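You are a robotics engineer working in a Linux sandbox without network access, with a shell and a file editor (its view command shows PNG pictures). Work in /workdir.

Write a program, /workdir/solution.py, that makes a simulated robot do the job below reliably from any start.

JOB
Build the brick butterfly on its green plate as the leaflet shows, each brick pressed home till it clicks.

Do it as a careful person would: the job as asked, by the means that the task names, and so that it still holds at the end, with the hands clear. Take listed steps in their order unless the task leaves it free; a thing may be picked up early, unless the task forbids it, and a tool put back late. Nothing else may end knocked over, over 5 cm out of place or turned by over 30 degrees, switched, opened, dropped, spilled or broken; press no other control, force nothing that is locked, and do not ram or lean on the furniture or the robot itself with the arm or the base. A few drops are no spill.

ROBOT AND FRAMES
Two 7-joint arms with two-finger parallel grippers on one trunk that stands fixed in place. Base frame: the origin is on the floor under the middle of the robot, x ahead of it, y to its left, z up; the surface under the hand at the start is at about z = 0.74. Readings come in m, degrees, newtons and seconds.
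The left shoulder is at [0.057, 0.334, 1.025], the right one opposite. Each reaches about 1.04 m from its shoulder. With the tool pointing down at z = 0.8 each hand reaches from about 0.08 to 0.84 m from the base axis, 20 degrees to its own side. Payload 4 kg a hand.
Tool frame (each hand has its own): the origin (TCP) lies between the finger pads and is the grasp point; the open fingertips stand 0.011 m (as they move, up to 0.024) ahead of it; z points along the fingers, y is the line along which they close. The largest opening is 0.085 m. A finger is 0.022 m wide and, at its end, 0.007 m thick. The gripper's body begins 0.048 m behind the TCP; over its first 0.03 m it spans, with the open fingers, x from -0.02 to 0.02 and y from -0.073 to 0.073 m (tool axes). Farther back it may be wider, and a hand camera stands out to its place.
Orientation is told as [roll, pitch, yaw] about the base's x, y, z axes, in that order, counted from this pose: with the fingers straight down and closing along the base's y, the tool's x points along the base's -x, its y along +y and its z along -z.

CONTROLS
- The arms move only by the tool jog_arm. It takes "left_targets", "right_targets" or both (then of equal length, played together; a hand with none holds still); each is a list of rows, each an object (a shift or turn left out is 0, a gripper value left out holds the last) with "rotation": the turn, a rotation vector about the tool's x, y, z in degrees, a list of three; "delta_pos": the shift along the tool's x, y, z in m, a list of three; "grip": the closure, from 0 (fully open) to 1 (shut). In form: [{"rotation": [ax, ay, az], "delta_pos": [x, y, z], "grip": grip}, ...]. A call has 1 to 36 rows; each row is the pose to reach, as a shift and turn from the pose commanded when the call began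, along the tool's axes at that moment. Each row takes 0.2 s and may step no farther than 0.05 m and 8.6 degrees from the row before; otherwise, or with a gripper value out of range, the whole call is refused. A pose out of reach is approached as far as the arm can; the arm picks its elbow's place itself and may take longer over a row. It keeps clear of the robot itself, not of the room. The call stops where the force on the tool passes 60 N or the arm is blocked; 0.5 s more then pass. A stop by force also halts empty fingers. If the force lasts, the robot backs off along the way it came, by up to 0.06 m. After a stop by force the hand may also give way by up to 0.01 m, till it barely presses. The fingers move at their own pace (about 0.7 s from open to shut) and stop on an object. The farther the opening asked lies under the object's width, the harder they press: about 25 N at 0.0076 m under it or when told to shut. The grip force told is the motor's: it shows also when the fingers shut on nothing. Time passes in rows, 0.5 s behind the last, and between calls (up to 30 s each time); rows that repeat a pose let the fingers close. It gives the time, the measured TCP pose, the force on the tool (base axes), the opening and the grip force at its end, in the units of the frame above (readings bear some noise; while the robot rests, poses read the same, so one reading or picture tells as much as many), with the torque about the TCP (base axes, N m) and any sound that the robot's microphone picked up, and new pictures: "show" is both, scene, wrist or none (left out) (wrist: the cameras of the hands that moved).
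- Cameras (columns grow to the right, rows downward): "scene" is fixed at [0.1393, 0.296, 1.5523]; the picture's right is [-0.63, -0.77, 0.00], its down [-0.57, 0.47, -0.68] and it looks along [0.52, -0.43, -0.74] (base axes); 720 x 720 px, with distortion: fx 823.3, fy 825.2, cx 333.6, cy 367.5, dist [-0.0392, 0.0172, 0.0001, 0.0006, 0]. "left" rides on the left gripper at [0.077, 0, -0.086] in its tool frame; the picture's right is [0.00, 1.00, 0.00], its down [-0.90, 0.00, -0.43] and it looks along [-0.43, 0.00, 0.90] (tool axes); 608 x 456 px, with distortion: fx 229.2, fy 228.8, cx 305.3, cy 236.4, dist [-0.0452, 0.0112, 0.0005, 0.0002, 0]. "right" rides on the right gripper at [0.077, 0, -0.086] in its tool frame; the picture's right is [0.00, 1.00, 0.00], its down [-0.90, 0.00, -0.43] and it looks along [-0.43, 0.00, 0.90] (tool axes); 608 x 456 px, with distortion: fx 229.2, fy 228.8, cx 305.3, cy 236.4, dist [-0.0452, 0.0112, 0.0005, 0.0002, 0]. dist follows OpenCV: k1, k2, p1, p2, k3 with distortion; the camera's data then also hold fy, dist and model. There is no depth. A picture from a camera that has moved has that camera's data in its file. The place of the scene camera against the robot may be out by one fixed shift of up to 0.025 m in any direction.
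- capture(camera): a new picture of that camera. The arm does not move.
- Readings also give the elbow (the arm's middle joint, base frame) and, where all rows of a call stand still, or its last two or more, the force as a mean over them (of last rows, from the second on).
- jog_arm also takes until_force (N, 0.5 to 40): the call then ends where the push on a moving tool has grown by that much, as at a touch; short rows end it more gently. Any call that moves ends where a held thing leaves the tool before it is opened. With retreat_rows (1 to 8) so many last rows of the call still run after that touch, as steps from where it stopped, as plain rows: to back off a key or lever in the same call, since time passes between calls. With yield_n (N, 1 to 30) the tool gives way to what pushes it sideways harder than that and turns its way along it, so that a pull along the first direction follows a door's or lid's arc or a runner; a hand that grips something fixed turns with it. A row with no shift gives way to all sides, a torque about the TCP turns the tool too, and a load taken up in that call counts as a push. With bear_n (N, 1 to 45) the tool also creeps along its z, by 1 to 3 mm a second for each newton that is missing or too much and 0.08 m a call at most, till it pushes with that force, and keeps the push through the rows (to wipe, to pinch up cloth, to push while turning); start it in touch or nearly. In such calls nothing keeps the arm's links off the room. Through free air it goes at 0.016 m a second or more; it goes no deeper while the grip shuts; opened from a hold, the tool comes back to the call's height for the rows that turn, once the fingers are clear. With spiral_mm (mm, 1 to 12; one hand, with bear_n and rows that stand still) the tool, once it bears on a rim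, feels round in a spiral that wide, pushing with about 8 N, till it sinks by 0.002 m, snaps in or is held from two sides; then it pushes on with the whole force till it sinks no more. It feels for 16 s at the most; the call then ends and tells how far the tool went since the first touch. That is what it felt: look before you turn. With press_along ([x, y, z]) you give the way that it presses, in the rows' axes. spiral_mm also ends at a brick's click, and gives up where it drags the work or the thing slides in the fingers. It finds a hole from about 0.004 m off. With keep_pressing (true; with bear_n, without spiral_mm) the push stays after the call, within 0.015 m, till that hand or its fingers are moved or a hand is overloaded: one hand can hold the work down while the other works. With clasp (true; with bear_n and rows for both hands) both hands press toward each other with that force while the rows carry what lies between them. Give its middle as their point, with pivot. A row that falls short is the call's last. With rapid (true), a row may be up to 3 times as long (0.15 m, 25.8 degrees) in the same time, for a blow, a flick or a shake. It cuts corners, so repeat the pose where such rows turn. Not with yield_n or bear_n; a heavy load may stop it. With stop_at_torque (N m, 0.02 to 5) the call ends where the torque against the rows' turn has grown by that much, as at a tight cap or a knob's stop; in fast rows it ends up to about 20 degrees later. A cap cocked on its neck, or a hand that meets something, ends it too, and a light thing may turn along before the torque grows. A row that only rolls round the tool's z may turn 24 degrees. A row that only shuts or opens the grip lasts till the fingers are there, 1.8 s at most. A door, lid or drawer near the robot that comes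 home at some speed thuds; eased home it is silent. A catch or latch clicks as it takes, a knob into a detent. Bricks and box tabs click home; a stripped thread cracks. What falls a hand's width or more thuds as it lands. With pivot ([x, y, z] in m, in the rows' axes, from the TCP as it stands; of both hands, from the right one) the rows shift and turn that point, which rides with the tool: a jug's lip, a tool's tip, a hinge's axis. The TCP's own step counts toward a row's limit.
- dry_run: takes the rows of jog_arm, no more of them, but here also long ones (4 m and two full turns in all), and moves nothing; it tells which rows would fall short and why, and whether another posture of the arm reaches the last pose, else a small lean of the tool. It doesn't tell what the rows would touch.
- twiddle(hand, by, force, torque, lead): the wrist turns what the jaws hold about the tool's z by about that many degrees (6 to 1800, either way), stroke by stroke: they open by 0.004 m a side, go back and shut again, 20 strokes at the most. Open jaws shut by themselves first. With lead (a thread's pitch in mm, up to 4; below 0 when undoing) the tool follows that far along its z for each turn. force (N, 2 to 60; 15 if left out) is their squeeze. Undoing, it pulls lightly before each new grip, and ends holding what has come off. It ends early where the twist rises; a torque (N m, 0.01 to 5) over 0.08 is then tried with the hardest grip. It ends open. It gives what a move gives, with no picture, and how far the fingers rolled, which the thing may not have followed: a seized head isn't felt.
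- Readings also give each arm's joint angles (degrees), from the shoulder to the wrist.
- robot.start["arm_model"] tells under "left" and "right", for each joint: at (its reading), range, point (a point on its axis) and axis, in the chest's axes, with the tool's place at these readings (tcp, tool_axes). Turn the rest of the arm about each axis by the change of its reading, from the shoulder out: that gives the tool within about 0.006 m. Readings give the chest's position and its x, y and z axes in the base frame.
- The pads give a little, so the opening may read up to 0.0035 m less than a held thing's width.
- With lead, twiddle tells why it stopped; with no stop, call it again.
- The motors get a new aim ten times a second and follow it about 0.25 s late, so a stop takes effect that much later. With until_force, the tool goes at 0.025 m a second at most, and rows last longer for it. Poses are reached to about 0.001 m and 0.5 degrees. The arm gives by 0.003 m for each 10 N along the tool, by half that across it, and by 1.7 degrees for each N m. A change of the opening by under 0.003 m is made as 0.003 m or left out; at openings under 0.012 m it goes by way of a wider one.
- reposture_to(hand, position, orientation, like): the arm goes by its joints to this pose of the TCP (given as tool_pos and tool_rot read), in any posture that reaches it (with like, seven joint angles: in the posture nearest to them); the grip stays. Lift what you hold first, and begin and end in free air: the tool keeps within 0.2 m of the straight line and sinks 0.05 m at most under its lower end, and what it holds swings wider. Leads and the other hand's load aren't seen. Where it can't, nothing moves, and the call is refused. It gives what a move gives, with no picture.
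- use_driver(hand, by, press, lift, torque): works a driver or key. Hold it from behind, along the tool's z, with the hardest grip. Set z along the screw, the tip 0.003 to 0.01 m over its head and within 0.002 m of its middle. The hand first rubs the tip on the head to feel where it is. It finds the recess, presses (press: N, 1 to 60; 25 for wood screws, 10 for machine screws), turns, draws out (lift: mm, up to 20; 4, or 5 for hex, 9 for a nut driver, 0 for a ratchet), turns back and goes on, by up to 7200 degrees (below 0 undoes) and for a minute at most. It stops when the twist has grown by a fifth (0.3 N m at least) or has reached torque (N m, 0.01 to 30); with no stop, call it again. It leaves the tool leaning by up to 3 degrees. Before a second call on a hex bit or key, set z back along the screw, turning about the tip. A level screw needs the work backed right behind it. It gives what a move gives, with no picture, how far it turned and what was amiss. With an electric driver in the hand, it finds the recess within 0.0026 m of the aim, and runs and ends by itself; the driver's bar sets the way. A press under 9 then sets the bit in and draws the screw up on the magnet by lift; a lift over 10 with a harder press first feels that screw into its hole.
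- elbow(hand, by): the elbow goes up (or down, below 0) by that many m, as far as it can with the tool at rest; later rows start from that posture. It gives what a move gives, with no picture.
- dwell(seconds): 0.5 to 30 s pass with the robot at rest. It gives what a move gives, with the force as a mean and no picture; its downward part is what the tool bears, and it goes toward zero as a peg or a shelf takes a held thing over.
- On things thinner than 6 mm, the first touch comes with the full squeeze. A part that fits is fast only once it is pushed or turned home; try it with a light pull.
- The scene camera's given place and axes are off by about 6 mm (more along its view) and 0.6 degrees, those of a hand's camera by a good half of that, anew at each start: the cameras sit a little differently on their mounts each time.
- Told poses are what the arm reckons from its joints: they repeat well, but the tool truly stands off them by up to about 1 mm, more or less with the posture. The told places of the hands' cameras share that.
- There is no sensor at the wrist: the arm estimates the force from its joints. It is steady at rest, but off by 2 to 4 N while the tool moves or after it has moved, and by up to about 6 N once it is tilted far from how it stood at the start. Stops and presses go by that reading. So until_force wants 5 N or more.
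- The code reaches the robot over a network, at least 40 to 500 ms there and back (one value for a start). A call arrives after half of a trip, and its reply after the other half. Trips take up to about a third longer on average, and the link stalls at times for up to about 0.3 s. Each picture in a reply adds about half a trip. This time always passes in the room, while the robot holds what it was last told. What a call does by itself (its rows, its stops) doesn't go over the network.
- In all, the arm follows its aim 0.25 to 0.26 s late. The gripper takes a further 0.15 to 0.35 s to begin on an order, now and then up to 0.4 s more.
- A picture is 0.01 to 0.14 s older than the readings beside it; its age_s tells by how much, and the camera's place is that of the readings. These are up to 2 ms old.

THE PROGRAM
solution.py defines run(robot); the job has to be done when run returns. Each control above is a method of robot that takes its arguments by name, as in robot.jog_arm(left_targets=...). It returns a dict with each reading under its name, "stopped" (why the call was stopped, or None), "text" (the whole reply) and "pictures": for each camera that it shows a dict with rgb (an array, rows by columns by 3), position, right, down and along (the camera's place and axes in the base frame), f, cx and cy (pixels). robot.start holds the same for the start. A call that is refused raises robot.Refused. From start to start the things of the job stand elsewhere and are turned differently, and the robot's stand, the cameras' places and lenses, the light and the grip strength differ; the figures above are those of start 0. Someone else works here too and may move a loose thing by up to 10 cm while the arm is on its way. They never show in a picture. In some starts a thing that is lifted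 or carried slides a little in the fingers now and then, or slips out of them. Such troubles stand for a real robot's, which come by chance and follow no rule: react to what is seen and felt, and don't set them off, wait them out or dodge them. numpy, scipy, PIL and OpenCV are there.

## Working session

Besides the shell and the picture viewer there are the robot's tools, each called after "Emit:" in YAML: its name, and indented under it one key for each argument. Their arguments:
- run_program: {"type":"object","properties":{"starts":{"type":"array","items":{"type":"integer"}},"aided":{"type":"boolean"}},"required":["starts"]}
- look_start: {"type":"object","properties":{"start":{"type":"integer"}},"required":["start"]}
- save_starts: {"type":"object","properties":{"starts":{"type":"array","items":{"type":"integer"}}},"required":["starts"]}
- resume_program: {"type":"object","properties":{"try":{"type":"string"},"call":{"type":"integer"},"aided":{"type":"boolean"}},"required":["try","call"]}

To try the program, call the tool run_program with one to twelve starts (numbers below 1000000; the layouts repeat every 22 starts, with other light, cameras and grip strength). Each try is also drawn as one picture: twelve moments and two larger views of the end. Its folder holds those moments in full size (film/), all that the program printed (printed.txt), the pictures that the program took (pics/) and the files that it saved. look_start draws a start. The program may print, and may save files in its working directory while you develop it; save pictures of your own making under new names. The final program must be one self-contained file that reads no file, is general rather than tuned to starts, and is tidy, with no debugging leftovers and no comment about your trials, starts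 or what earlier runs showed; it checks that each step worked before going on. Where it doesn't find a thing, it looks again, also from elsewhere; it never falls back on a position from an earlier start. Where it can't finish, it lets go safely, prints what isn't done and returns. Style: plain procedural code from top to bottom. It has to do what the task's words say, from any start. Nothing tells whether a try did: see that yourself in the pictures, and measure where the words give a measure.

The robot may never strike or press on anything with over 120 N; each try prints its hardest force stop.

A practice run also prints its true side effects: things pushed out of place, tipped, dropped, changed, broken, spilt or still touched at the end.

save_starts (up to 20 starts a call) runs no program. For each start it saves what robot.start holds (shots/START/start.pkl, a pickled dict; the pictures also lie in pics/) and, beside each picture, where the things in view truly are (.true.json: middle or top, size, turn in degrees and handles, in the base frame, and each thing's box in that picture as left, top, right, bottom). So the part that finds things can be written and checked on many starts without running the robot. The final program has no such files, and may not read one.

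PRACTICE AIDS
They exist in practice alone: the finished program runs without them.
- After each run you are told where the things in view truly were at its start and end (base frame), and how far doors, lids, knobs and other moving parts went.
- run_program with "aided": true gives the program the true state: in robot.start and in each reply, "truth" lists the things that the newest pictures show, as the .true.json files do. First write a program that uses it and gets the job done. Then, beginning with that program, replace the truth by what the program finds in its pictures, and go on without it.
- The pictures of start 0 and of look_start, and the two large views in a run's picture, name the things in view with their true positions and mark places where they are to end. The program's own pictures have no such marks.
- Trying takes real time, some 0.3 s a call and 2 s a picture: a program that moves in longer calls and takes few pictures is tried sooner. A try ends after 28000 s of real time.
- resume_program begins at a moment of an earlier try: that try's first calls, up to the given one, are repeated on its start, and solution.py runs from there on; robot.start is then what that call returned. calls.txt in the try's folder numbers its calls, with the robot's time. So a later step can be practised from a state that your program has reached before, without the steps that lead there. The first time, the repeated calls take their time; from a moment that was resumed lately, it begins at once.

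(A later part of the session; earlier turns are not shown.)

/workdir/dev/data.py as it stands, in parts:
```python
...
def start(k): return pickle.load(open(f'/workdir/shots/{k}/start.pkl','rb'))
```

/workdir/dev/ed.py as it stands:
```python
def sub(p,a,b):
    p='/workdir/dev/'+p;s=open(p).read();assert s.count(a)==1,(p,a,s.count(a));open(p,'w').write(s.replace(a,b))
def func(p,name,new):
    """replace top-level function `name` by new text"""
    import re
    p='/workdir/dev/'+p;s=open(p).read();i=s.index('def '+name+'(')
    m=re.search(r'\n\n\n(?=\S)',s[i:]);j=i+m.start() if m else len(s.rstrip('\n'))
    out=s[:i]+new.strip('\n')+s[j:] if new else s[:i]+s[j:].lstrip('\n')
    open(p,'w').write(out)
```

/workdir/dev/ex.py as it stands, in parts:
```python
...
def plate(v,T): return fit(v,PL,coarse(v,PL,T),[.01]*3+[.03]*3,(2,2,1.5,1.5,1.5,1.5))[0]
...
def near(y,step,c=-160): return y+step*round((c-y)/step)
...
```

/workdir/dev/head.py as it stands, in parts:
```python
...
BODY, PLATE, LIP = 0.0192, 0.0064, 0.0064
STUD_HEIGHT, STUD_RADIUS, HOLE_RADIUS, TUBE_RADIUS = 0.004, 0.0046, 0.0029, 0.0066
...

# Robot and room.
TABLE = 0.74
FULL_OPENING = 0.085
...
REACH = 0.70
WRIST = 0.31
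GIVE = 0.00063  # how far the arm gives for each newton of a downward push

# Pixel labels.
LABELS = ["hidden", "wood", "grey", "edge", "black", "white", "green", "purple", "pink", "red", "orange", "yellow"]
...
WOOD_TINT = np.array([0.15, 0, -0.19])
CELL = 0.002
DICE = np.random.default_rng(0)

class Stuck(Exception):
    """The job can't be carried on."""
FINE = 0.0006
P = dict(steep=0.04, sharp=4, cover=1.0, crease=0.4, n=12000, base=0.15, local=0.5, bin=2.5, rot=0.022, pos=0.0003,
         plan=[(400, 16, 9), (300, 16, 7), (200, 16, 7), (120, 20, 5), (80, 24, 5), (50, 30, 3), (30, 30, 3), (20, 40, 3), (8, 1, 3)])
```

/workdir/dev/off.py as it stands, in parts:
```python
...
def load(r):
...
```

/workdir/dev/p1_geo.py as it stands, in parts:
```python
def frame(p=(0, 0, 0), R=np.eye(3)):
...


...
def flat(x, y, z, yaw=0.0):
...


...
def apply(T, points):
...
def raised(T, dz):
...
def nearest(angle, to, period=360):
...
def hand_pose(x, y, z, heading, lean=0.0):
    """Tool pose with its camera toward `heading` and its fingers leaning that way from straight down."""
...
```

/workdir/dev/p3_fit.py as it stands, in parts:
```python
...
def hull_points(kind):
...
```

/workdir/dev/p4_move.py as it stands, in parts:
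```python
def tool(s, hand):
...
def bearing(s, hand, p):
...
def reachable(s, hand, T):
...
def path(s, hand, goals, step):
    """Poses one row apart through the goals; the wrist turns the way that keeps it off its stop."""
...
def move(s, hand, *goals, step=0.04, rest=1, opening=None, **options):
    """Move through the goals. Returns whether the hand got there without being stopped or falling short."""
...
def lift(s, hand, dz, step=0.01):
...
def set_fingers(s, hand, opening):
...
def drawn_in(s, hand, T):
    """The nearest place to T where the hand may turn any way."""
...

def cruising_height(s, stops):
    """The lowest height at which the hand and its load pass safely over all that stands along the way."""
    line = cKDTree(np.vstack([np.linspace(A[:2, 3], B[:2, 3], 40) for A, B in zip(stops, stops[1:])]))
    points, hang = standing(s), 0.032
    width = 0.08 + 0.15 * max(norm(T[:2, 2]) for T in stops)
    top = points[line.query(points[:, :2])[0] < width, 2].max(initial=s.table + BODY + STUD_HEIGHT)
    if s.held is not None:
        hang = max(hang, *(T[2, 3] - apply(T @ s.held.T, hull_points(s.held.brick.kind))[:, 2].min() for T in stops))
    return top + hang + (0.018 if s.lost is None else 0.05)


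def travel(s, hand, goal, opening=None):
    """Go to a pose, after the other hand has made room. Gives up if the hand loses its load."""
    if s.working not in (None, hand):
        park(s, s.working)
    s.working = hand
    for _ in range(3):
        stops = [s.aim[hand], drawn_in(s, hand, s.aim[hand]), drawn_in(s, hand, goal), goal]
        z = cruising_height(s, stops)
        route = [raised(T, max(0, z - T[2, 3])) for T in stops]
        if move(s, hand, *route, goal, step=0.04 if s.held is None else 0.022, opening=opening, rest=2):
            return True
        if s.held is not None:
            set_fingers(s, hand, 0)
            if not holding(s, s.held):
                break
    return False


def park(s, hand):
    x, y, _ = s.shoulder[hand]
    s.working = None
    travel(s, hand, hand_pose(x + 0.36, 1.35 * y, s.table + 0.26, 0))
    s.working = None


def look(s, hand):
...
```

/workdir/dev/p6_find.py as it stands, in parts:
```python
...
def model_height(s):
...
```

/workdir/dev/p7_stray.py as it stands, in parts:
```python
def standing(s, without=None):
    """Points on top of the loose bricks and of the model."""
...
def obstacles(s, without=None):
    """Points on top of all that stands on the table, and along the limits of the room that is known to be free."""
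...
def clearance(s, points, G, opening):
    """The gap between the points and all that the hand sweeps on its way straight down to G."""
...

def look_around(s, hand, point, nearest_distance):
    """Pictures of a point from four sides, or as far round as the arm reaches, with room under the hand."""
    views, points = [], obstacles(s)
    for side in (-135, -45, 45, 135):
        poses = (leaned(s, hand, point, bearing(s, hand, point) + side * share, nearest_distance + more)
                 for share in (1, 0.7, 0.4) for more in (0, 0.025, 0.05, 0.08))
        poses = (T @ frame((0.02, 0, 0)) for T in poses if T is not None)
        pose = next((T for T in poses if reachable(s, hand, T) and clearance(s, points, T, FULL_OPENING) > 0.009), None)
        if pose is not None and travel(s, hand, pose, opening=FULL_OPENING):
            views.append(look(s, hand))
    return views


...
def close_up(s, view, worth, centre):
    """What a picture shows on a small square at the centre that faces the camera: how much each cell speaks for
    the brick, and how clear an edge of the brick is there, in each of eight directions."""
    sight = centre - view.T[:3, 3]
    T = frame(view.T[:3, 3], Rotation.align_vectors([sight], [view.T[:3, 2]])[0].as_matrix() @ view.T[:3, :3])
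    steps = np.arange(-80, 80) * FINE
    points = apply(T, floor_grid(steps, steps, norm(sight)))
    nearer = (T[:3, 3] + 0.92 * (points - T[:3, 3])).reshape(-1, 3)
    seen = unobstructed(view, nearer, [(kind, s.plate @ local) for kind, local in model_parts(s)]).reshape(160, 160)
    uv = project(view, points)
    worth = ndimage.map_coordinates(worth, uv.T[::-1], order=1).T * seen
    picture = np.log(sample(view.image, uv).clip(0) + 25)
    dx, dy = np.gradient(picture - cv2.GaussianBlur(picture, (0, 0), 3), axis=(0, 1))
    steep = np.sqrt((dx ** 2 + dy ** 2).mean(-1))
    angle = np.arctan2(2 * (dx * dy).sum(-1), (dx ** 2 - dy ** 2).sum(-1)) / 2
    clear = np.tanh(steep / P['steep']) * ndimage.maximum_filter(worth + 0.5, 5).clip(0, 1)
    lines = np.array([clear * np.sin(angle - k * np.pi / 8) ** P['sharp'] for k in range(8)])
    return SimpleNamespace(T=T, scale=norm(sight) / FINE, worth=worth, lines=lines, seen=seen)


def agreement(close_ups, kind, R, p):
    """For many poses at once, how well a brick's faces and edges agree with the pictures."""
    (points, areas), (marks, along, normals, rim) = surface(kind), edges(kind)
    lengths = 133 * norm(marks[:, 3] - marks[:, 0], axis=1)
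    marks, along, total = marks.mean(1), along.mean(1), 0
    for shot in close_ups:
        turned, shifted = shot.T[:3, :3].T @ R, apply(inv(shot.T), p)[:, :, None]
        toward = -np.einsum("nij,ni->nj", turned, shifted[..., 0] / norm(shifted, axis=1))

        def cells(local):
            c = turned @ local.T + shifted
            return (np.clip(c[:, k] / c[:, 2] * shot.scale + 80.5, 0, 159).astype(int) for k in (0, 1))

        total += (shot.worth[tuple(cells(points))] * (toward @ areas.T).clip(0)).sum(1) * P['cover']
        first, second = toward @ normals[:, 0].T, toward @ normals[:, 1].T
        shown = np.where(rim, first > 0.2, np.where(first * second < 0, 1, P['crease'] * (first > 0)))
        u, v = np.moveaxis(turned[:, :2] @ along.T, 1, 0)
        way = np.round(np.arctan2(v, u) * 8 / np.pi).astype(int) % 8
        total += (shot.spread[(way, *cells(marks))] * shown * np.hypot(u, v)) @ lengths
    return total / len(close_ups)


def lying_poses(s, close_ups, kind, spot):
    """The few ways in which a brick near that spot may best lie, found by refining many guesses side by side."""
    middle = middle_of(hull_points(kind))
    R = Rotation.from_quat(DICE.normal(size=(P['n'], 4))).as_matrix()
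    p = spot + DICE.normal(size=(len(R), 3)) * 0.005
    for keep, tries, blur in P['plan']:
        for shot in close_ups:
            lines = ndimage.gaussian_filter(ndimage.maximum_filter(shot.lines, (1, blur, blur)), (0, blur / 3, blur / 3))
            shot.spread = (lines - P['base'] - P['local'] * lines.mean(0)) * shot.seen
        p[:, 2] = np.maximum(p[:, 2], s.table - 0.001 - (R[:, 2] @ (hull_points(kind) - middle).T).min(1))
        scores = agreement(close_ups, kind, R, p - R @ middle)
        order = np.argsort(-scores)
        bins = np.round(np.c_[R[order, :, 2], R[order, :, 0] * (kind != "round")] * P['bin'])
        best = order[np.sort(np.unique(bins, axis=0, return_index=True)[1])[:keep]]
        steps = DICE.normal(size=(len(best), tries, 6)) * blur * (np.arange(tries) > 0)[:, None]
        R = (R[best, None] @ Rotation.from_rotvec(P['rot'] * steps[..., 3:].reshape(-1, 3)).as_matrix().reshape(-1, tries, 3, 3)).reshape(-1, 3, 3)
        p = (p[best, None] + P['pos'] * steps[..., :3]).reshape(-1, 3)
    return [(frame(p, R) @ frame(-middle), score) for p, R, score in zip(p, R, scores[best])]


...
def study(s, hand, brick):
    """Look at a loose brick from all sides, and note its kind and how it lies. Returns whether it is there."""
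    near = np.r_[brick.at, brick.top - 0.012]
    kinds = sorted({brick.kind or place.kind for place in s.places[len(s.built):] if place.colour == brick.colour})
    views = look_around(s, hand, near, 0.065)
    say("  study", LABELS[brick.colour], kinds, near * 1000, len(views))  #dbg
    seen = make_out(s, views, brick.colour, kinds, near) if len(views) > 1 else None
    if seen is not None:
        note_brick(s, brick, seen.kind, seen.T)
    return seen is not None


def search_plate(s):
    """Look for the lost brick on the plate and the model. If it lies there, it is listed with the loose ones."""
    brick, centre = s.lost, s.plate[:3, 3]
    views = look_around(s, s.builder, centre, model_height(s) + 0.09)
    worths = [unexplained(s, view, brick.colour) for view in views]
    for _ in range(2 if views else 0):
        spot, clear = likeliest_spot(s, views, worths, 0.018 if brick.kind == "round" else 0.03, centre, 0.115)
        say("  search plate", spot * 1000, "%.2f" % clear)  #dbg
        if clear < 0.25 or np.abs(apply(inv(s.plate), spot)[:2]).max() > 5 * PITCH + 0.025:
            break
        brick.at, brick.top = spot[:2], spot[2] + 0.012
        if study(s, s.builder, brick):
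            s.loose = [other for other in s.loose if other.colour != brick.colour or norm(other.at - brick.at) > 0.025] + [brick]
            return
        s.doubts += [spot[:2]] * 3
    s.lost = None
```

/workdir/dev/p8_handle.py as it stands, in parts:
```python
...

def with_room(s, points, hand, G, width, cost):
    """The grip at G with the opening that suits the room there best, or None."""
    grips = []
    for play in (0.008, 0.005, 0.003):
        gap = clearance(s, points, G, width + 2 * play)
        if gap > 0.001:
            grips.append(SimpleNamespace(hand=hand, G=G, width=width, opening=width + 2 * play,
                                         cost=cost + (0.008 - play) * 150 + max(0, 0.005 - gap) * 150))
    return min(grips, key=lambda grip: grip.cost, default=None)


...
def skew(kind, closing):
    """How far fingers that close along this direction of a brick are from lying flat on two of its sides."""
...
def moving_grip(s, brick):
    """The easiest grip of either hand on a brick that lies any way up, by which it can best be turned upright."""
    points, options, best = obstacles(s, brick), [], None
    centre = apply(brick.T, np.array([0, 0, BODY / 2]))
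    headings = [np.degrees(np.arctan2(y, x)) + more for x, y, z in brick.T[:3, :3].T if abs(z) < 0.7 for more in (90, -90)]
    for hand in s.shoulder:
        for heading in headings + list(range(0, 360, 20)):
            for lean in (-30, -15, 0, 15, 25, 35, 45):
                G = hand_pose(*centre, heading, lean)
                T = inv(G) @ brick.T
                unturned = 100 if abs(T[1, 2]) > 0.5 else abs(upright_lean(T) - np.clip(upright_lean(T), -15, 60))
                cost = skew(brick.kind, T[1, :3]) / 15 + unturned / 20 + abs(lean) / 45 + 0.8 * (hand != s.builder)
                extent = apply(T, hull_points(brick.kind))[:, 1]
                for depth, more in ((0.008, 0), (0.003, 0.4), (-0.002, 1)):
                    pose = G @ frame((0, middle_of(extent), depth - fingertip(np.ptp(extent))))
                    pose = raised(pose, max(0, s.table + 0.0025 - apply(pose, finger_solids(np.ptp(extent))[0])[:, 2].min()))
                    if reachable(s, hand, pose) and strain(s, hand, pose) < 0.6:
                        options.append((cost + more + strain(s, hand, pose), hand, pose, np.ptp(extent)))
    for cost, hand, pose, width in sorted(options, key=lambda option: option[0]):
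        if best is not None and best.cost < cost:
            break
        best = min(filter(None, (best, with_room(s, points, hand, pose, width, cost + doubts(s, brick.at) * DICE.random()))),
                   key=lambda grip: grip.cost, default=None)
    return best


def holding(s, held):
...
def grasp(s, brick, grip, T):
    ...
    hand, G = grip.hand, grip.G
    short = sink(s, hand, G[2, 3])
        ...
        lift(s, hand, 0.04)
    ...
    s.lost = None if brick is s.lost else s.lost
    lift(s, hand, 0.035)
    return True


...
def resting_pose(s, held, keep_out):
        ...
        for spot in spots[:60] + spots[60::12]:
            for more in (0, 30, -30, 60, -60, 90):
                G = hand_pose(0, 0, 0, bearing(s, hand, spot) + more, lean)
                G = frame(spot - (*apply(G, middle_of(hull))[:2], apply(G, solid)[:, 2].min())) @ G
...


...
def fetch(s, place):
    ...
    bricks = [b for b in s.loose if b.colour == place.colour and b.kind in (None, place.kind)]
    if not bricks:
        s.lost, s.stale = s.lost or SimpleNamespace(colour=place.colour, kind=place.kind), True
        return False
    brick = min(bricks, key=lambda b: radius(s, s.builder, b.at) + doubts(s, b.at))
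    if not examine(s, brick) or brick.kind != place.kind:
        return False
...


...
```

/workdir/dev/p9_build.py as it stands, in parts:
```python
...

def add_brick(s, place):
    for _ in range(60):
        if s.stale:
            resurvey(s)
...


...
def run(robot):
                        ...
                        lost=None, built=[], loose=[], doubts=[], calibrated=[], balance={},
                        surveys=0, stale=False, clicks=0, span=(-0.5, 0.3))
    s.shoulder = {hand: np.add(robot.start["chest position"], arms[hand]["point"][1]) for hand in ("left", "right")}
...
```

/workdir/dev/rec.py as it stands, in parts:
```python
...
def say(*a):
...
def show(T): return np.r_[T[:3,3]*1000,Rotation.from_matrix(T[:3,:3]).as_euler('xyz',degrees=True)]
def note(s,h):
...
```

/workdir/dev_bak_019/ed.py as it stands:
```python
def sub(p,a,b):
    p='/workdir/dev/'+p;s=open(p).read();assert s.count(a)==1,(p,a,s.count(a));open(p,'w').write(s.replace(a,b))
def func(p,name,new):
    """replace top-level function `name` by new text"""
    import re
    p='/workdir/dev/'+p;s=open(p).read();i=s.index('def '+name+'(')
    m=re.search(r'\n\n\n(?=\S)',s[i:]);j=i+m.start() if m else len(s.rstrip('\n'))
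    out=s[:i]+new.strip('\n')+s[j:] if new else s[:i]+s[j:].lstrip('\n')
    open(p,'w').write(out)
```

View /workdir/v/a.png

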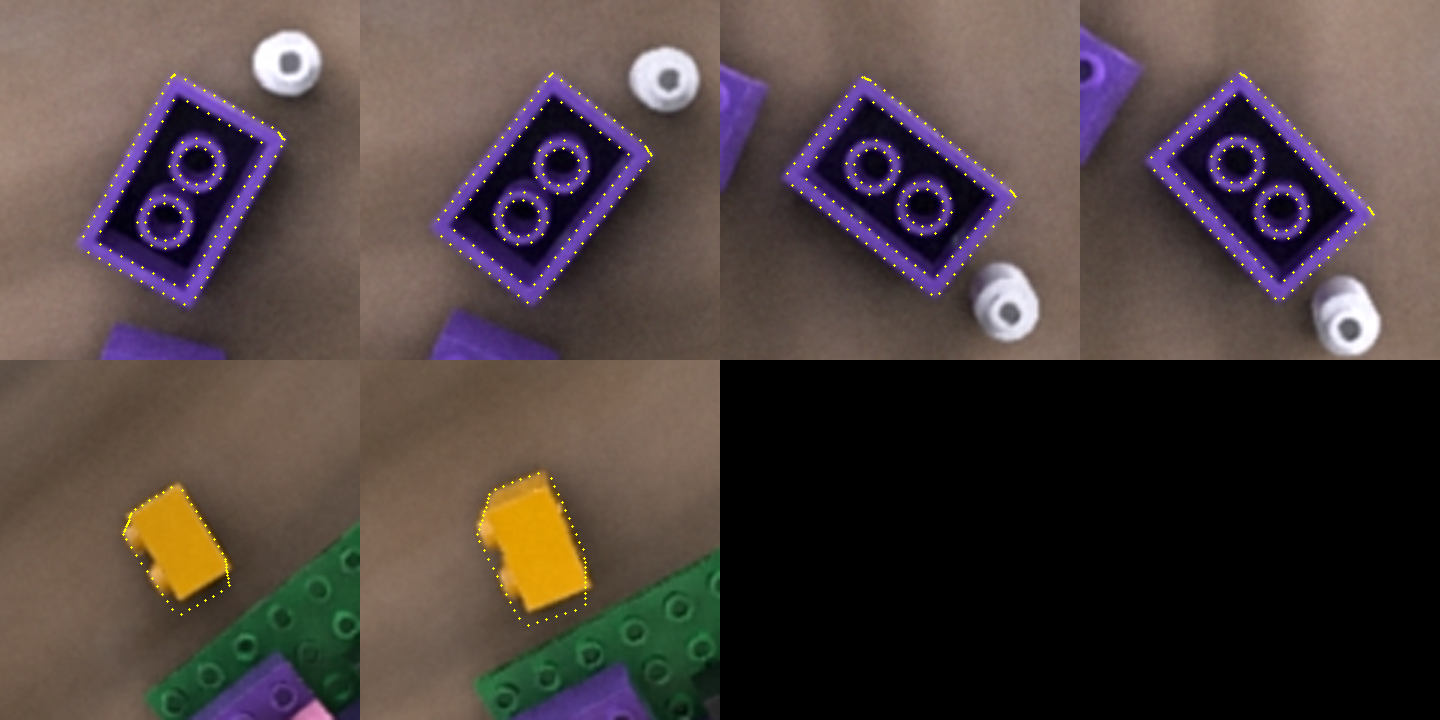

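```bash
cd /workdir/dev; python - <<'E'
from ed import *
sub('head.py',"WRIST = 0.31\n","WRIST = 0.31\nCAMERA = np.array([0.077, 0, -0.086])\n")
func('p7_stray.py','look_around','''
def look_around(s, hand, point, height):
    """Pictures of a point from four sides, as far as the arm reaches, with the camera at least so high above it."""
    views, points, base = [], obstacles(s), flat(*point, bearing(s, hand, point))
    for x, y in ((0.45, 0), (0, 0.5), (-0.5, 0), (0, -0.5)):
        poses = (base @ hand_pose((x - back) * z, y * z, z, 0, lean) @ frame(-CAMERA)
                 for back in (0, 0.25, 0.5) for z in height + np.array([0, 0.025, 0.05, 0.08])
                 for lean in (0, 15, 25, 35, 45) if -5 < lean + np.degrees(np.arctan(x - back)) < 40)
        pose = next((T for T in poses if reachable(s, hand, T) and clearance(s, points, T, FULL_OPENING) > 0.009), None)
        if pose is not None and travel(s, hand, pose, opening=FULL_OPENING):
            views.append(look(s, hand))
    return views
''')
sub('p7_stray.py',"look_around(s, hand, near, 0.065)","look_around(s, hand, near, 0.135)")
sub('p7_stray.py',"model_height(s) + 0.09)","model_height(s) + 0.16)")
func('p4_move.py','cruising_height','''
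def safe_heights(s, poses):
    """For each pose, the lowest height at which the hand and its load pass safely over all that stands near."""
    points, heights = standing(s), []
    for T in poses:
        away, hang = norm(points[:, :2] - T[:2, 3], axis=1) - 0.15 * norm(T[:2, 2]), 0.032
        if s.held is None or s.lost is not None:
            top = points[away < 0.08, 2].max(initial=s.table + BODY + STUD_HEIGHT) + 0.03 * (s.lost is not None)
        else:
            top = (points[:, 2] - 0.03 * (away > 0.055))[away < 0.09].max(initial=s.table - 0.004)
        if s.held is not None:
            hang = max(hang, T[2, 3] - apply(T @ s.held.T, hull_points(s.held.brick.kind))[:, 2].min())
        heights.append(top + hang + 0.018)
    places = np.array([T[:2, 3] for T in poses])
    return (np.array(heights) - (norm(places[:, None] - places, axis=-1) - 0.02).clip(0)).max(1)


def unwind(s, hand):
    """Bring the arm back to its usual posture, high above the table."""
    home = parking_pose(s, hand)
    lift(s, hand, home[2, 3] - s.aim[hand][2, 3], step=0.03)
    say("UNWIND", hand, s.reading[hand + "_joint angles"])  #dbg
    try:
        s.reading = s.robot.reposture_to(hand=hand, position=home[:3, 3].tolist(), orientation=[0, 0, 180],
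                                         like=[*s.robot.start[hand + "_joint angles"][:6], 0])
        note(s, hand)  #dbg
    except s.robot.Refused as refusal:
        print(f"The {hand} arm keeps its posture: {refusal}")
    s.aim[hand] = tool(s, hand)
''')
func('p4_move.py','travel','''
def travel(s, hand, goal, opening=None):
    """Go to a pose, after the other hand has made room. Gives up if the hand loses its load."""
    if s.working not in (None, hand):
        park(s, s.working)
    s.working, step = hand, 0.04 if s.held is None else 0.022
    for attempt in range(3):
        stops = [s.aim[hand], *path(s, hand, [drawn_in(s, hand, s.aim[hand]), drawn_in(s, hand, goal), goal], 0.75 * step)]
        heights = safe_heights(s, stops)
        if s.held is None:
            heights[:] = heights.max()
        route = [raised(T, max(0, z - T[2, 3])) for T, z in zip(stops, heights)]
        arrived = move(s, hand, *route, goal, step=step, opening=opening, rest=2)
        flipped = s.reading[hand + "_joint angles"][5] < 0 and goal[2, 2] < -0.85
        if arrived and not flipped:
            return True
        if s.held is not None:
            set_fingers(s, hand, 0)
            if not holding(s, s.held):
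                break
        if flipped or attempt == 1:
            unwind(s, hand)
    return False
''')
func('p4_move.py','park','''
def parking_pose(s, hand):
    x, y, _ = s.shoulder[hand]
    return hand_pose(x + 0.36, 1.35 * y, s.table + 0.26, 0)


def park(s, hand):
    s.working = None
    travel(s, hand, parking_pose(s, hand))
    s.working = None
''')
E
grep -n "drawn_in\|cruising" p*.py b_*.py | cut -c1-140
```

```text
p4_move.py:85:def drawn_in(s, hand, T):
p4_move.py:129:        stops = [s.aim[hand], *path(s, hand, [drawn_in(s, hand, s.aim[hand]), drawn_in(s, hand, goal), goal], 0.75 * step)]
p6_find.py:89:        travel(s, hand, drawn_in(s, hand, hand_pose(near[0] - back, near[1] + side, s.table + height, 0, 25)))
p6_find.py:218:        poses = [drawn_in(s, hand, flat(*s.plate[:3, 3], ahead) @ hand_pose(*stand)) for stand in stands]
b_data.py:22:        G=raised(G,cruising_height(s,[G,G]))
```

```bash
cd /workdir/dev; python - <<'E'
from ed import *
func('p4_move.py','safe_heights','''
def safe_height(s, points, T):
    """The lowest height at which the hand and its load pass safely over the points near a pose."""
    away, hang = norm(points[:, :2] - T[:2, 3], axis=1) - 0.15 * norm(T[:2, 2]), 0.032
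    if s.held is None or s.lost is not None:
        top = points[away < 0.08, 2].max(initial=s.table + BODY + STUD_HEIGHT) + 0.03 * (s.lost is not None)
    else:
        top = (points[:, 2] - 0.03 * (away > 0.055))[away < 0.09].max(initial=s.table - 0.004)
    if s.held is not None:
        hang = max(hang, T[2, 3] - apply(T @ s.held.T, hull_points(s.held.brick.kind))[:, 2].min())
    return top + hang + 0.018


def route_to(s, hand, goal, step):
    """A way to the goal over all that stands on the table. A load stays low, so that it can't fall far."""
    stops = [s.aim[hand], *path(s, hand, [drawn_in(s, hand, s.aim[hand]), drawn_in(s, hand, goal), goal], step)]
    points, places = standing(s), np.array([T[:3, 3] for T in stops])
    heights = np.array([safe_height(s, points, T) for T in stops])
    if s.held is None:
        heights = np.maximum(heights.max(), places[:, 2])
    else:
        heights[[0, -1]] = np.maximum(heights, places[:, 2])[[0, -1]]
        heights = (heights - (norm(places[:, None, :2] - places[:, :2], axis=-1) - 0.02).clip(0)).max(1)
    return [raised(T, z - T[2, 3]) for T, z in zip(stops, heights)] + [goal]
''')
sub('p4_move.py','''        stops = [s.aim[hand], *path(s, hand, [drawn_in(s, hand, s.aim[hand]), drawn_in(s, hand, goal), goal], 0.75 * step)]
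        heights = safe_heights(s, stops)
        if s.held is None:
            heights[:] = heights.max()
        route = [raised(T, max(0, z - T[2, 3])) for T, z in zip(stops, heights)]
        arrived = move(s, hand, *route, goal, step=step, opening=opening, rest=2)
''','''        arrived = move(s, hand, *route_to(s, hand, goal, 0.95 * step), step=step, opening=opening, rest=2)
''')
sub('p8_handle.py',"    lift(s, hand, 0.035)\n    return True","    lift(s, hand, 0.014)\n    return True")
sub('p8_handle.py','''def with_room(''','''def easy_heading(s, hand, p, lean):
    """The heading at which the hand leans so far with its wrist out to its own side, where it doesn't flip over."""
    return bearing(s, hand, p) - 1.2 * lean * np.sign(s.shoulder[hand][1])


def with_room(''')
sub('p8_handle.py',"G = hand_pose(0, 0, 0, bearing(s, hand, spot) + more, lean)","G = hand_pose(0, 0, 0, easy_heading(s, hand, spot, lean) + more, lean)")
sub('p8_handle.py',"for more in (0, 30, -30, 60, -60, 90):","for more in (0, 25, -25, 50, -50, 90, -90)[:7 if abs(lean) < 30 else 3]:")
sub('p8_handle.py',"cost = skew(brick.kind, T[1, :3]) / 15 + unturned / 20 + abs(lean) / 45 + 0.8 * (hand != s.builder)",
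"""awkward = 1 + abs(nearest(heading - easy_heading(s, hand, centre, lean), 0)) / 120
                cost = skew(brick.kind, T[1, :3]) / 15 + unturned / 20 + awkward * abs(lean) / 60 + 0.8 * (hand != s.builder)""")

# final form of the pose search
src=open('p7_stray.py').read()
src=src.replace("P['steep']","0.04").replace("P['sharp']","4").replace(" * P['cover']","").replace("P['crease']","0.4").replace("P['n']","12000").replace("P['plan']","NARROWING").replace("P['base']","0.15").replace("P['local']","0.5").replace("P['bin']","2.5").replace("P['rot']","0.022").replace("P['pos']","0.0003")
open('p7_stray.py','w').write(src)
h=open('head.py').read();h=h[:h.index('\n\nFINE = ')].rstrip('\n')+'\n'
h=h.replace("CELL = 0.002\n","CELL, FINE = 0.002, 0.0006\n")
h=h.replace("\n# Robot and room.","""
# Rounds of the search for a fallen brick's pose: guesses kept, variations tried of each, and leeway in cells.
NARROWING = [(400, 16, 9), (300, 16, 7), (200, 16, 7), (120, 20, 5), (80, 24, 5), (50, 30, 3), (30, 30, 3), (20, 40, 3), (8, 1, 3)]

# Robot and room.""")
open('head.py','w').write(h)
E
cat > b_rig.py <<'E'
# practice rig: now and then lets a carried brick fall, to exercise the recovery
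real_travel=travel
RIG=SimpleNamespace(rng=None,done=set())
def travel(s,hand,goal,opening=None):
    if s.held is not None and not s.held.brick.tipped:
        if RIG.rng is None:
            RIG.rng=np.random.default_rng(int(s.shoulder['left'][2]*1e6+s.front*1e4+s.span[0]*1e5)%100000+SEED)
            RIG.when=set(RIG.rng.choice(20,NDROP,replace=False))
        n=len(s.built)
        if n in RIG.when and n not in RIG.done and norm(goal[:2,3]-s.plate[:2,3])<.1:
            RIG.done.add(n);r=route_to(s,hand,goal,.021)
            d=np.array([norm(T[:2,3]-s.plate[:2,3]) for T in r]);near=np.nonzero(d<.125)[0]
            k=RIG.rng.choice(near) if RIG.rng.random()<.55 else RIG.rng.integers(1,len(r))
            k=max(k,1);move(s,hand,*r[:k],step=.022,rest=0)
            if holding(s,s.held) and s.held.brick.kind!='round' and d[k]>.125:
                T=raised(s.aim[hand],.02);T=hand_pose(*T[:3,3],easy_heading(s,hand,T[:3,3],45),45);move(s,hand,T,step=.022)
            say('RIG DROP',n,'d %.0f'%(d[k]*1000),show(s.aim[hand]))
            move(s,hand,frame(r[k][:3,3]-r[k-1][:3,3])@s.aim[hand],step=.004,opening=s.held.width+.012);set_fingers(s,hand,0)
            return False
    return real_travel(s,hand,goal,opening)
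SEED,NDROP=0,3
E
cat > sumry.py <<'E'
import sys,glob,re
pat=r'RIG|result [a-z]|    !|TIPPED|UNWIND|AGAIN|make out|search plate|NOTE'+(r'| miss|ON TOP' if '-m' in sys.argv else '')
for d in sorted(glob.glob(f'/workdir/runs/{sys.argv[1]}_*'),key=lambda d:int(d.split('start')[1])):
    L=open(d+'/out.txt').read().split('\n');T='\n'.join(L)
    print('##',d.split('/')[-1],open(d+'/printed.txt').read().strip()[-150:].replace('\n',' | '),'| surveys',T.count('] survey'),'ferries',T.count('] ferry'),'miss',T.count(' miss'),'lost',T.count('left the tool'),'calls',L[-2].split(']')[0])
    cur='';n=0
    for l in L:
        if '=====' in l: cur=l.split('===== ')[1].split()[0]
        elif re.search(pat,l) and '-q' not in sys.argv:
            n+=1
            if n<=16: print('  ',cur,re.sub(r' t\d+\]',']',re.sub(' +',' ',l))[:125])
    if n>16: print('   ...',n-16,'more')
E
python build.py with b_rig.py; python t6.py 6 25 | cut -c1-100
```

```text
1697 lines
6 red round 4 tilt 89 low 1.3 sc 14.7 (7.7) sh 0.73 alt 12.5 0.65  1.9s
25 black 2x2 4 tilt 52 low 6.3 sc 24.8 (14.9) sh 0.69  (51, array([ 0.,  1., -0.])) 2.6s
```

```bash
cd /workdir/dev; python - <<'E'
from ed import *
sub('p8_handle.py','''    if not bricks:
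''','''    if not bricks:
        s.searches += 1
        if s.searches > 4:
            raise Stuck(f"a {LABELS[place.colour]} brick can't be found")
''')
sub('p9_build.py','''def add_brick(s, place):
''','''def add_brick(s, place):
    s.searches = 0
''')
sub('p9_build.py',"surveys=0, stale=False","surveys=0, searches=0, stale=False")
E
python build.py with b_rig.py
```

```text
1701 lines
```

Emit:
run_program:
  starts: [0,26,29,30,14,17]
  aided: true

```text
start 0: the program ran to its end; ended at 1780 s after 752 calls; force stops 0; side effects: none; picture: runs/023_start0/film.png
truly, at the start (base frame, m): green base plate middle [0.784, -0.202, 0.745], turned -165.0 degrees; black two-by-three brick middle [0.591, -0.06, 0.752], turned 28.0 degrees; black two-by-three brick middle [0.686, -0.644, 0.752], turned 127.0 degrees; purple two-by-three brick middle [0.667, 0.04, 0.752], turned -27.0 degrees; purple two-by-three brick middle [0.802, 0.19, 0.752], turned -77.0 degrees; orange two-by-two brick middle [0.636, -0.415, 0.752], turned 95.0 degrees; orange two-by-two brick middle [0.702, -0.405, 0.752], turned -82.0 degrees; purple two-by-three brick middle [0.654, -0.494, 0.752], turned -5.0 degrees; purple two-by-three brick middle [0.53, 0.137, 0.752], turned 74.0 degrees; orange two-by-two sloped brick middle [0.551, -0.475, 0.752], turned 41.0 degrees; orange two-by-two sloped brick middle [0.781, -0.044, 0.752], turned -37.0 degrees; pink two-by-two brick middle [0.749, -0.346, 0.752], turned 111.0 degrees; pink two-by-two brick middle [0.744, 0.108, 0.752], turned 88.0 degrees; black two-by-two sloped brick middle [0.567, -0.558, 0.752], turned -23.0 degrees; yellow two-by-two brick middle [0.569, -0.34, 0.752], turned 174.0 degrees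; black two-by-two brick middle [0.543, -0.256, 0.752], turned -104.0 degrees
truly, at the end (base frame, m): green base plate middle [0.687, -0.22, 0.745], turned -166.0 degrees; black two-by-three brick middle [0.711, -0.214, 0.758], turned 14.0 degrees; black two-by-three brick middle [0.664, -0.225, 0.758], turned 14.0 degrees; purple two-by-three brick middle [0.721, -0.154, 0.758], turned -76.0 degrees; purple two-by-three brick middle [0.748, -0.262, 0.758], turned -76.0 degrees; orange two-by-two brick middle [0.649, -0.196, 0.758], turned 14.0 degrees; orange two-by-two brick middle [0.664, -0.258, 0.758], turned -166.0 degrees; purple two-by-three brick middle [0.693, -0.177, 0.758], turned -76.0 degrees; purple two-by-three brick middle [0.713, -0.254, 0.758], turned -76.0 degrees; orange two-by-two sloped brick middle [0.649, -0.196, 0.777], turned 104.0 degrees; orange two-by-two sloped brick middle [0.664, -0.258, 0.777], turned -76.0 degrees; pink two-by-two brick middle [0.707, -0.165, 0.777], turned 104.0 degrees; pink two-by-two brick middle [0.73, -0.258, 0.777], turned 104.0 degrees; black two-by-two sloped brick middle [0.657, -0.227, 0.777], turned -166.0 degrees; yellow two-by-two brick middle [0.688, -0.22, 0.777], turned -166.0 degrees; black two-by-two brick middle [0.719, -0.212, 0.777], turned -76.0 degrees
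The butterfly is built.

start 26: the program ran to its end; ended at 1432 s after 710 calls; force stops 0; side effects: none; picture: runs/023_start26/film.png
truly, at the start (base frame, m): green base plate middle [0.748, -0.302, 0.745], turned -35.0 degrees; black two-by-three brick middle [0.614, 0.045, 0.752], turned -18.0 degrees; black two-by-three brick middle [0.596, -0.257, 0.752], turned -3.0 degrees; purple two-by-three brick middle [0.58, 0.128, 0.752], turned 63.0 degrees; purple two-by-three brick middle [0.801, 0.12, 0.752], turned -117.0 degrees; orange two-by-two brick middle [0.716, -0.505, 0.752], turned 158.0 degrees; orange two-by-two brick middle [0.558, -0.31, 0.752], turned -9.0 degrees; purple two-by-three brick middle [0.571, -0.467, 0.752], turned -54.0 degrees; purple two-by-three brick middle [0.801, -0.117, 0.752], turned -128.0 degrees; orange two-by-two sloped brick middle [0.561, -0.381, 0.752], turned -121.0 degrees; orange two-by-two sloped brick middle [0.547, -0.186, 0.752], turned -87.0 degrees; pink two-by-two brick middle [0.563, -0.639, 0.752], turned 5.0 degrees; pink two-by-two brick middle [0.585, 0.203, 0.752], turned 109.0 degrees; black two-by-two sloped brick middle [0.637, -0.503, 0.752], turned 12.0 degrees; yellow two-by-two brick middle [0.791, -0.478, 0.752], turned -81.0 degrees; black two-by-two brick middle [0.727, -0.096, 0.752], turned 41.0 degrees
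truly, at the end (base frame, m): green base plate middle [0.672, -0.36, 0.745], turned -34.0 degrees; black two-by-three brick middle [0.652, -0.347, 0.758], turned -34.0 degrees; orange two-by-two brick middle [0.627, -0.369, 0.758], turned -124.0 degrees; orange two-by-two brick middle [0.663, -0.316, 0.758], turned 56.0 degrees; purple two-by-three brick middle [0.707, -0.336, 0.758], turned 56.0 degrees; purple two-by-three brick middle [0.743, -0.341, 0.758], turned -124.0 degrees; orange two-by-two sloped brick middle [0.663, -0.316, 0.777], turned 56.0 degrees; orange two-by-two sloped brick middle [0.627, -0.369, 0.777], turned -124.0 degrees; pink two-by-two brick middle [0.725, -0.338, 0.777], turned -34.0 degrees; pink two-by-two brick middle [0.671, -0.418, 0.777], turned 56.0 degrees; black two-by-two sloped brick middle [0.645, -0.342, 0.777], turned 146.0 degrees; yellow two-by-two brick middle [0.672, -0.36, 0.777], turned -124.0 degrees; black two-by-two brick middle [0.698, -0.378, 0.777], turned -34.0 degrees; white round brick middle [0.736, -0.336, 0.797], turned 149.0 degrees; black two-by-two sloped brick middle [0.629, -0.626, 0.752], turned -62.0 degrees; red round brick middle [0.54, 0.198, 0.752], turned -162.0 degrees
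Not done: 4 bricks are still missing, because a brick couldn't be picked up or didn't go home.

start 29: the program ran to its end; ended at 880 s after 361 calls; force stops 0; side effects: flutter on the floor; picture: runs/023_start29/film.png
truly, at the start (base frame, m): green base plate middle [0.761, -0.176, 0.745], turned 86.0 degrees; black two-by-three brick middle [0.62, -0.106, 0.752], turned 159.0 degrees; black two-by-three brick middle [0.804, -0.404, 0.752], turned 100.0 degrees; purple two-by-three brick middle [0.846, 0.111, 0.752], turned -137.0 degrees; purple two-by-three brick middle [0.571, 0.028, 0.752], turned -103.0 degrees; orange two-by-two brick middle [0.658, -0.661, 0.752], turned 160.0 degrees; orange two-by-two brick middle [0.574, -0.601, 0.752], turned 20.0 degrees; purple two-by-three brick middle [0.675, -0.495, 0.752], turned -114.0 degrees; purple two-by-three brick middle [0.663, 0.089, 0.752], turned -31.0 degrees; orange two-by-two sloped brick middle [0.542, -0.231, 0.752], turned -41.0 degrees; orange two-by-two sloped brick middle [0.677, 0.246, 0.752], turned 32.0 degrees; pink two-by-two brick middle [0.611, -0.288, 0.752], turned 141.0 degrees; pink two-by-two brick middle [0.601, -0.223, 0.752], turned 127.0 degrees; black two-by-two sloped brick middle [0.543, -0.294, 0.752], turned -164.0 degrees; yellow two-by-two brick middle [0.605, -0.345, 0.752], turned -84.0 degrees; black two-by-two brick middle [0.574, 0.114, 0.752], turned -134.0 degrees
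truly, at the end (base frame, m): green base plate middle [0.672, -0.213, 0.745], turned 87.0 degrees; black two-by-three brick middle [0.421, -0.453, 0.013], turned -176.0 degrees; black two-by-three brick middle [0.696, -0.214, 0.758], turned 177.0 degrees; purple two-by-three brick middle [0.846, 0.111, 0.752], turned -137.0 degrees; purple two-by-three brick middle [0.571, 0.028, 0.752], turned -103.0 degrees; orange two-by-two brick middle [0.658, -0.661, 0.752], turned 160.0 degrees; orange two-by-two brick middle [0.574, -0.601, 0.752], turned 20.0 degrees; purple two-by-three brick middle [0.675, -0.495, 0.752], turned -114.0 degrees; purple two-by-three brick middle [0.663, 0.089, 0.752], turned -31.0 degrees; orange two-by-two sloped brick middle [0.542, -0.231, 0.752], turned -41.0 degrees; orange two-by-two sloped brick middle [0.677, 0.246, 0.752], turned 32.0 degrees; pink two-by-two brick middle [0.688, -0.357, 0.752], turned 178.0 degrees; pink two-by-two brick middle [0.537, -0.15, 0.752], turned 112.0 degrees; black two-by-two sloped brick middle [0.543, -0.294, 0.752], turned -164.0 degrees; yellow two-by-two brick middle [0.605, -0.345, 0.752], turned -84.0 degrees; black two-by-two brick middle [0.574, 0.114, 0.752], turned -134.0 degrees
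Not done: 19 bricks are still missing, because a black brick can't be found.

start 30: the program ran to its end; ended at 2096 s after 899 calls; force stops 0; side effects: none; picture: runs/023_start30/film.png
truly, at the start (base frame, m): green base plate middle [0.743, -0.171, 0.745], turned 8.0 degrees; black two-by-three brick middle [0.641, 0.07, 0.752], turned -1.0 degrees; black two-by-three brick middle [0.73, -0.413, 0.752], turned -17.0 degrees; purple two-by-three brick middle [0.578, -0.078, 0.752], turned -56.0 degrees; purple two-by-three brick middle [0.745, 0.166, 0.752], turned -92.0 degrees; orange two-by-two brick middle [0.572, -0.313, 0.752], turned 2.0 degrees; orange two-by-two brick middle [0.67, -0.474, 0.752], turned 143.0 degrees; purple two-by-three brick middle [0.577, -0.383, 0.752], turned -94.0 degrees; purple two-by-three brick middle [0.543, 0.188, 0.752], turned 38.0 degrees; orange two-by-two sloped brick middle [0.687, -0.61, 0.752], turned -70.0 degrees; orange two-by-two sloped brick middle [0.537, 0.063, 0.752], turned -99.0 degrees; pink two-by-two brick middle [0.566, -0.468, 0.752], turned -124.0 degrees; pink two-by-two brick middle [0.739, -0.044, 0.752], turned 2.0 degrees; black two-by-two sloped brick middle [0.591, -0.53, 0.752], turned 30.0 degrees; yellow two-by-two brick middle [0.553, -0.223, 0.752], turned -128.0 degrees; black two-by-two brick middle [0.879, 0.019, 0.752], turned 174.0 degrees
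truly, at the end (base frame, m): green base plate middle [0.679, -0.19, 0.745], turned 8.0 degrees; black two-by-three brick middle [0.655, -0.193, 0.758], turned 8.0 degrees; purple two-by-three brick middle [0.701, -0.227, 0.758], turned 98.0 degrees; purple two-by-three brick middle [0.734, -0.239, 0.758], turned -82.0 degrees; orange two-by-two brick middle [0.643, -0.163, 0.758], turned 98.0 degrees; orange two-by-two brick middle [0.652, -0.226, 0.758], turned -82.0 degrees; purple two-by-three brick middle [0.689, -0.148, 0.758], turned 98.0 degrees; purple two-by-three brick middle [0.719, -0.128, 0.758], turned 98.0 degrees; orange two-by-two sloped brick middle [0.652, -0.226, 0.777], turned -82.0 degrees; orange two-by-two sloped brick middle [0.643, -0.163, 0.777], turned 98.0 degrees; pink two-by-two brick middle [0.704, -0.138, 0.777], turned -82.0 degrees; pink two-by-two brick middle [0.718, -0.233, 0.777], turned 8.0 degrees; black two-by-two sloped brick middle [0.648, -0.194, 0.777], turned -172.0 degrees; yellow two-by-two brick middle [0.679, -0.19, 0.777], turned -172.0 degrees; black two-by-two brick middle [0.711, -0.185, 0.777], turned 8.0 degrees; white round brick middle [0.711, -0.129, 0.797], turned 14.0 degrees
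The butterfly is built.

start 14: the program ran to its end; ended at 1816 s after 849 calls; force stops 0; side effects: none; picture: runs/023_start14/film.png
truly, at the start (base frame, m): green base plate middle [0.651, -0.212, 0.745], turned 33.0 degrees; black two-by-three brick middle [0.642, 0.257, 0.752], turned -164.0 degrees; black two-by-three brick middle [0.605, -0.444, 0.752], turned 63.0 degrees; purple two-by-three brick middle [0.639, 0.131, 0.752], turned 153.0 degrees; purple two-by-three brick middle [0.568, 0.159, 0.752], turned 107.0 degrees; orange two-by-two brick middle [0.801, -0.514, 0.752], turned -63.0 degrees; orange two-by-two brick middle [0.675, -0.369, 0.752], turned -33.0 degrees; purple two-by-three brick middle [0.652, -0.668, 0.752], turned -95.0 degrees; purple two-by-three brick middle [0.585, -0.053, 0.752], turned -76.0 degrees; orange two-by-two sloped brick middle [0.873, -0.453, 0.752], turned 160.0 degrees; orange two-by-two sloped brick middle [0.838, 0.175, 0.752], turned 66.0 degrees; pink two-by-two brick middle [0.747, -0.36, 0.752], turned 71.0 degrees; pink two-by-two brick middle [0.516, 0.069, 0.752], turned -176.0 degrees; black two-by-two sloped brick middle [0.667, -0.598, 0.752], turned 7.0 degrees; yellow two-by-two brick middle [0.801, -0.057, 0.752], turned 149.0 degrees; black two-by-two brick middle [0.721, 0.196, 0.752], turned 5.0 degrees
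truly, at the end (base frame, m): green base plate middle [0.651, -0.21, 0.745], turned 33.0 degrees; black two-by-three brick middle [0.631, -0.224, 0.758], turned -147.0 degrees; black two-by-three brick middle [0.671, -0.197, 0.758], turned 33.0 degrees; purple two-by-three brick middle [0.722, -0.231, 0.758], turned 123.0 degrees; purple two-by-three brick middle [0.66, -0.137, 0.758], turned 123.0 degrees; orange two-by-two brick middle [0.642, -0.255, 0.758], turned -147.0 degrees; orange two-by-two brick middle [0.607, -0.201, 0.758], turned -57.0 degrees; purple two-by-three brick middle [0.686, -0.235, 0.758], turned 123.0 degrees; purple two-by-three brick middle [0.642, -0.168, 0.758], turned 123.0 degrees; orange two-by-two sloped brick middle [0.607, -0.201, 0.777], turned 123.0 degrees; orange two-by-two sloped brick middle [0.642, -0.255, 0.777], turned -57.0 degrees; pink two-by-two brick middle [0.704, -0.233, 0.777], turned 124.0 degrees; pink two-by-two brick middle [0.651, -0.153, 0.777], turned -147.0 degrees; black two-by-two sloped brick middle [0.678, -0.193, 0.797], turned -147.0 degrees; yellow two-by-two brick middle [0.651, -0.21, 0.777], turned 123.0 degrees; black two-by-two brick middle [0.678, -0.193, 0.777], turned -56.0 degrees
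The butterfly is built.

start 17: the program ran to its end; ended at 1755 s after 908 calls; force stops 0; side effects: none; picture: runs/023_start17/film.png
truly, at the start (base frame, m): green base plate middle [0.711, -0.201, 0.745], turned 167.0 degrees; black two-by-three brick middle [0.813, 0.065, 0.752], turned 132.0 degrees; black two-by-three brick middle [0.574, -0.336, 0.752], turned 157.0 degrees; purple two-by-three brick middle [0.645, -0.027, 0.752], turned -126.0 degrees; purple two-by-three brick middle [0.741, 0.118, 0.752], turned -43.0 degrees; orange two-by-two brick middle [0.554, -0.678, 0.752], turned 61.0 degrees; orange two-by-two brick middle [0.786, -0.547, 0.752], turned 49.0 degrees; purple two-by-three brick middle [0.57, -0.424, 0.752], turned 148.0 degrees; purple two-by-three brick middle [0.655, 0.078, 0.752], turned -117.0 degrees; orange two-by-two sloped brick middle [0.652, -0.514, 0.752], turned 14.0 degrees; orange two-by-two sloped brick middle [0.569, 0.032, 0.752], turned -88.0 degrees; pink two-by-two brick middle [0.852, -0.517, 0.752], turned 76.0 degrees; pink two-by-two brick middle [0.604, 0.282, 0.752], turned 142.0 degrees; black two-by-two sloped brick middle [0.666, -0.42, 0.752], turned -129.0 degrees; yellow two-by-two brick middle [0.568, -0.555, 0.752], turned 107.0 degrees; black two-by-two brick middle [0.76, -0.061, 0.752], turned 32.0 degrees
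truly, at the end (base frame, m): green base plate middle [0.665, -0.204, 0.745], turned 167.0 degrees; black two-by-three brick middle [0.641, -0.198, 0.758], turned 167.0 degrees; black two-by-three brick middle [0.688, -0.209, 0.758], turned 167.0 degrees; purple two-by-three brick middle [0.671, -0.246, 0.758], turned -103.0 degrees; purple two-by-three brick middle [0.699, -0.269, 0.758], turned -103.0 degrees; orange two-by-two brick middle [0.641, -0.165, 0.758], turned 167.0 degrees; orange two-by-two brick middle [0.626, -0.228, 0.758], turned 167.0 degrees; purple two-by-three brick middle [0.689, -0.168, 0.758], turned -103.0 degrees; purple two-by-three brick middle [0.724, -0.16, 0.758], turned -103.0 degrees; orange two-by-two sloped brick middle [0.641, -0.165, 0.777], turned 77.0 degrees; orange two-by-two sloped brick middle [0.626, -0.228, 0.777], turned -103.0 degrees; pink two-by-two brick middle [0.707, -0.164, 0.777], turned 77.0 degrees; pink two-by-two brick middle [0.685, -0.258, 0.777], turned 77.0 degrees; black two-by-two sloped brick middle [0.633, -0.196, 0.777], turned 167.0 degrees; yellow two-by-two brick middle [0.665, -0.204, 0.777], turned 77.0 degrees; black two-by-two brick middle [0.696, -0.211, 0.777], turned -13.0 degrees
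The butterfly is built.
```

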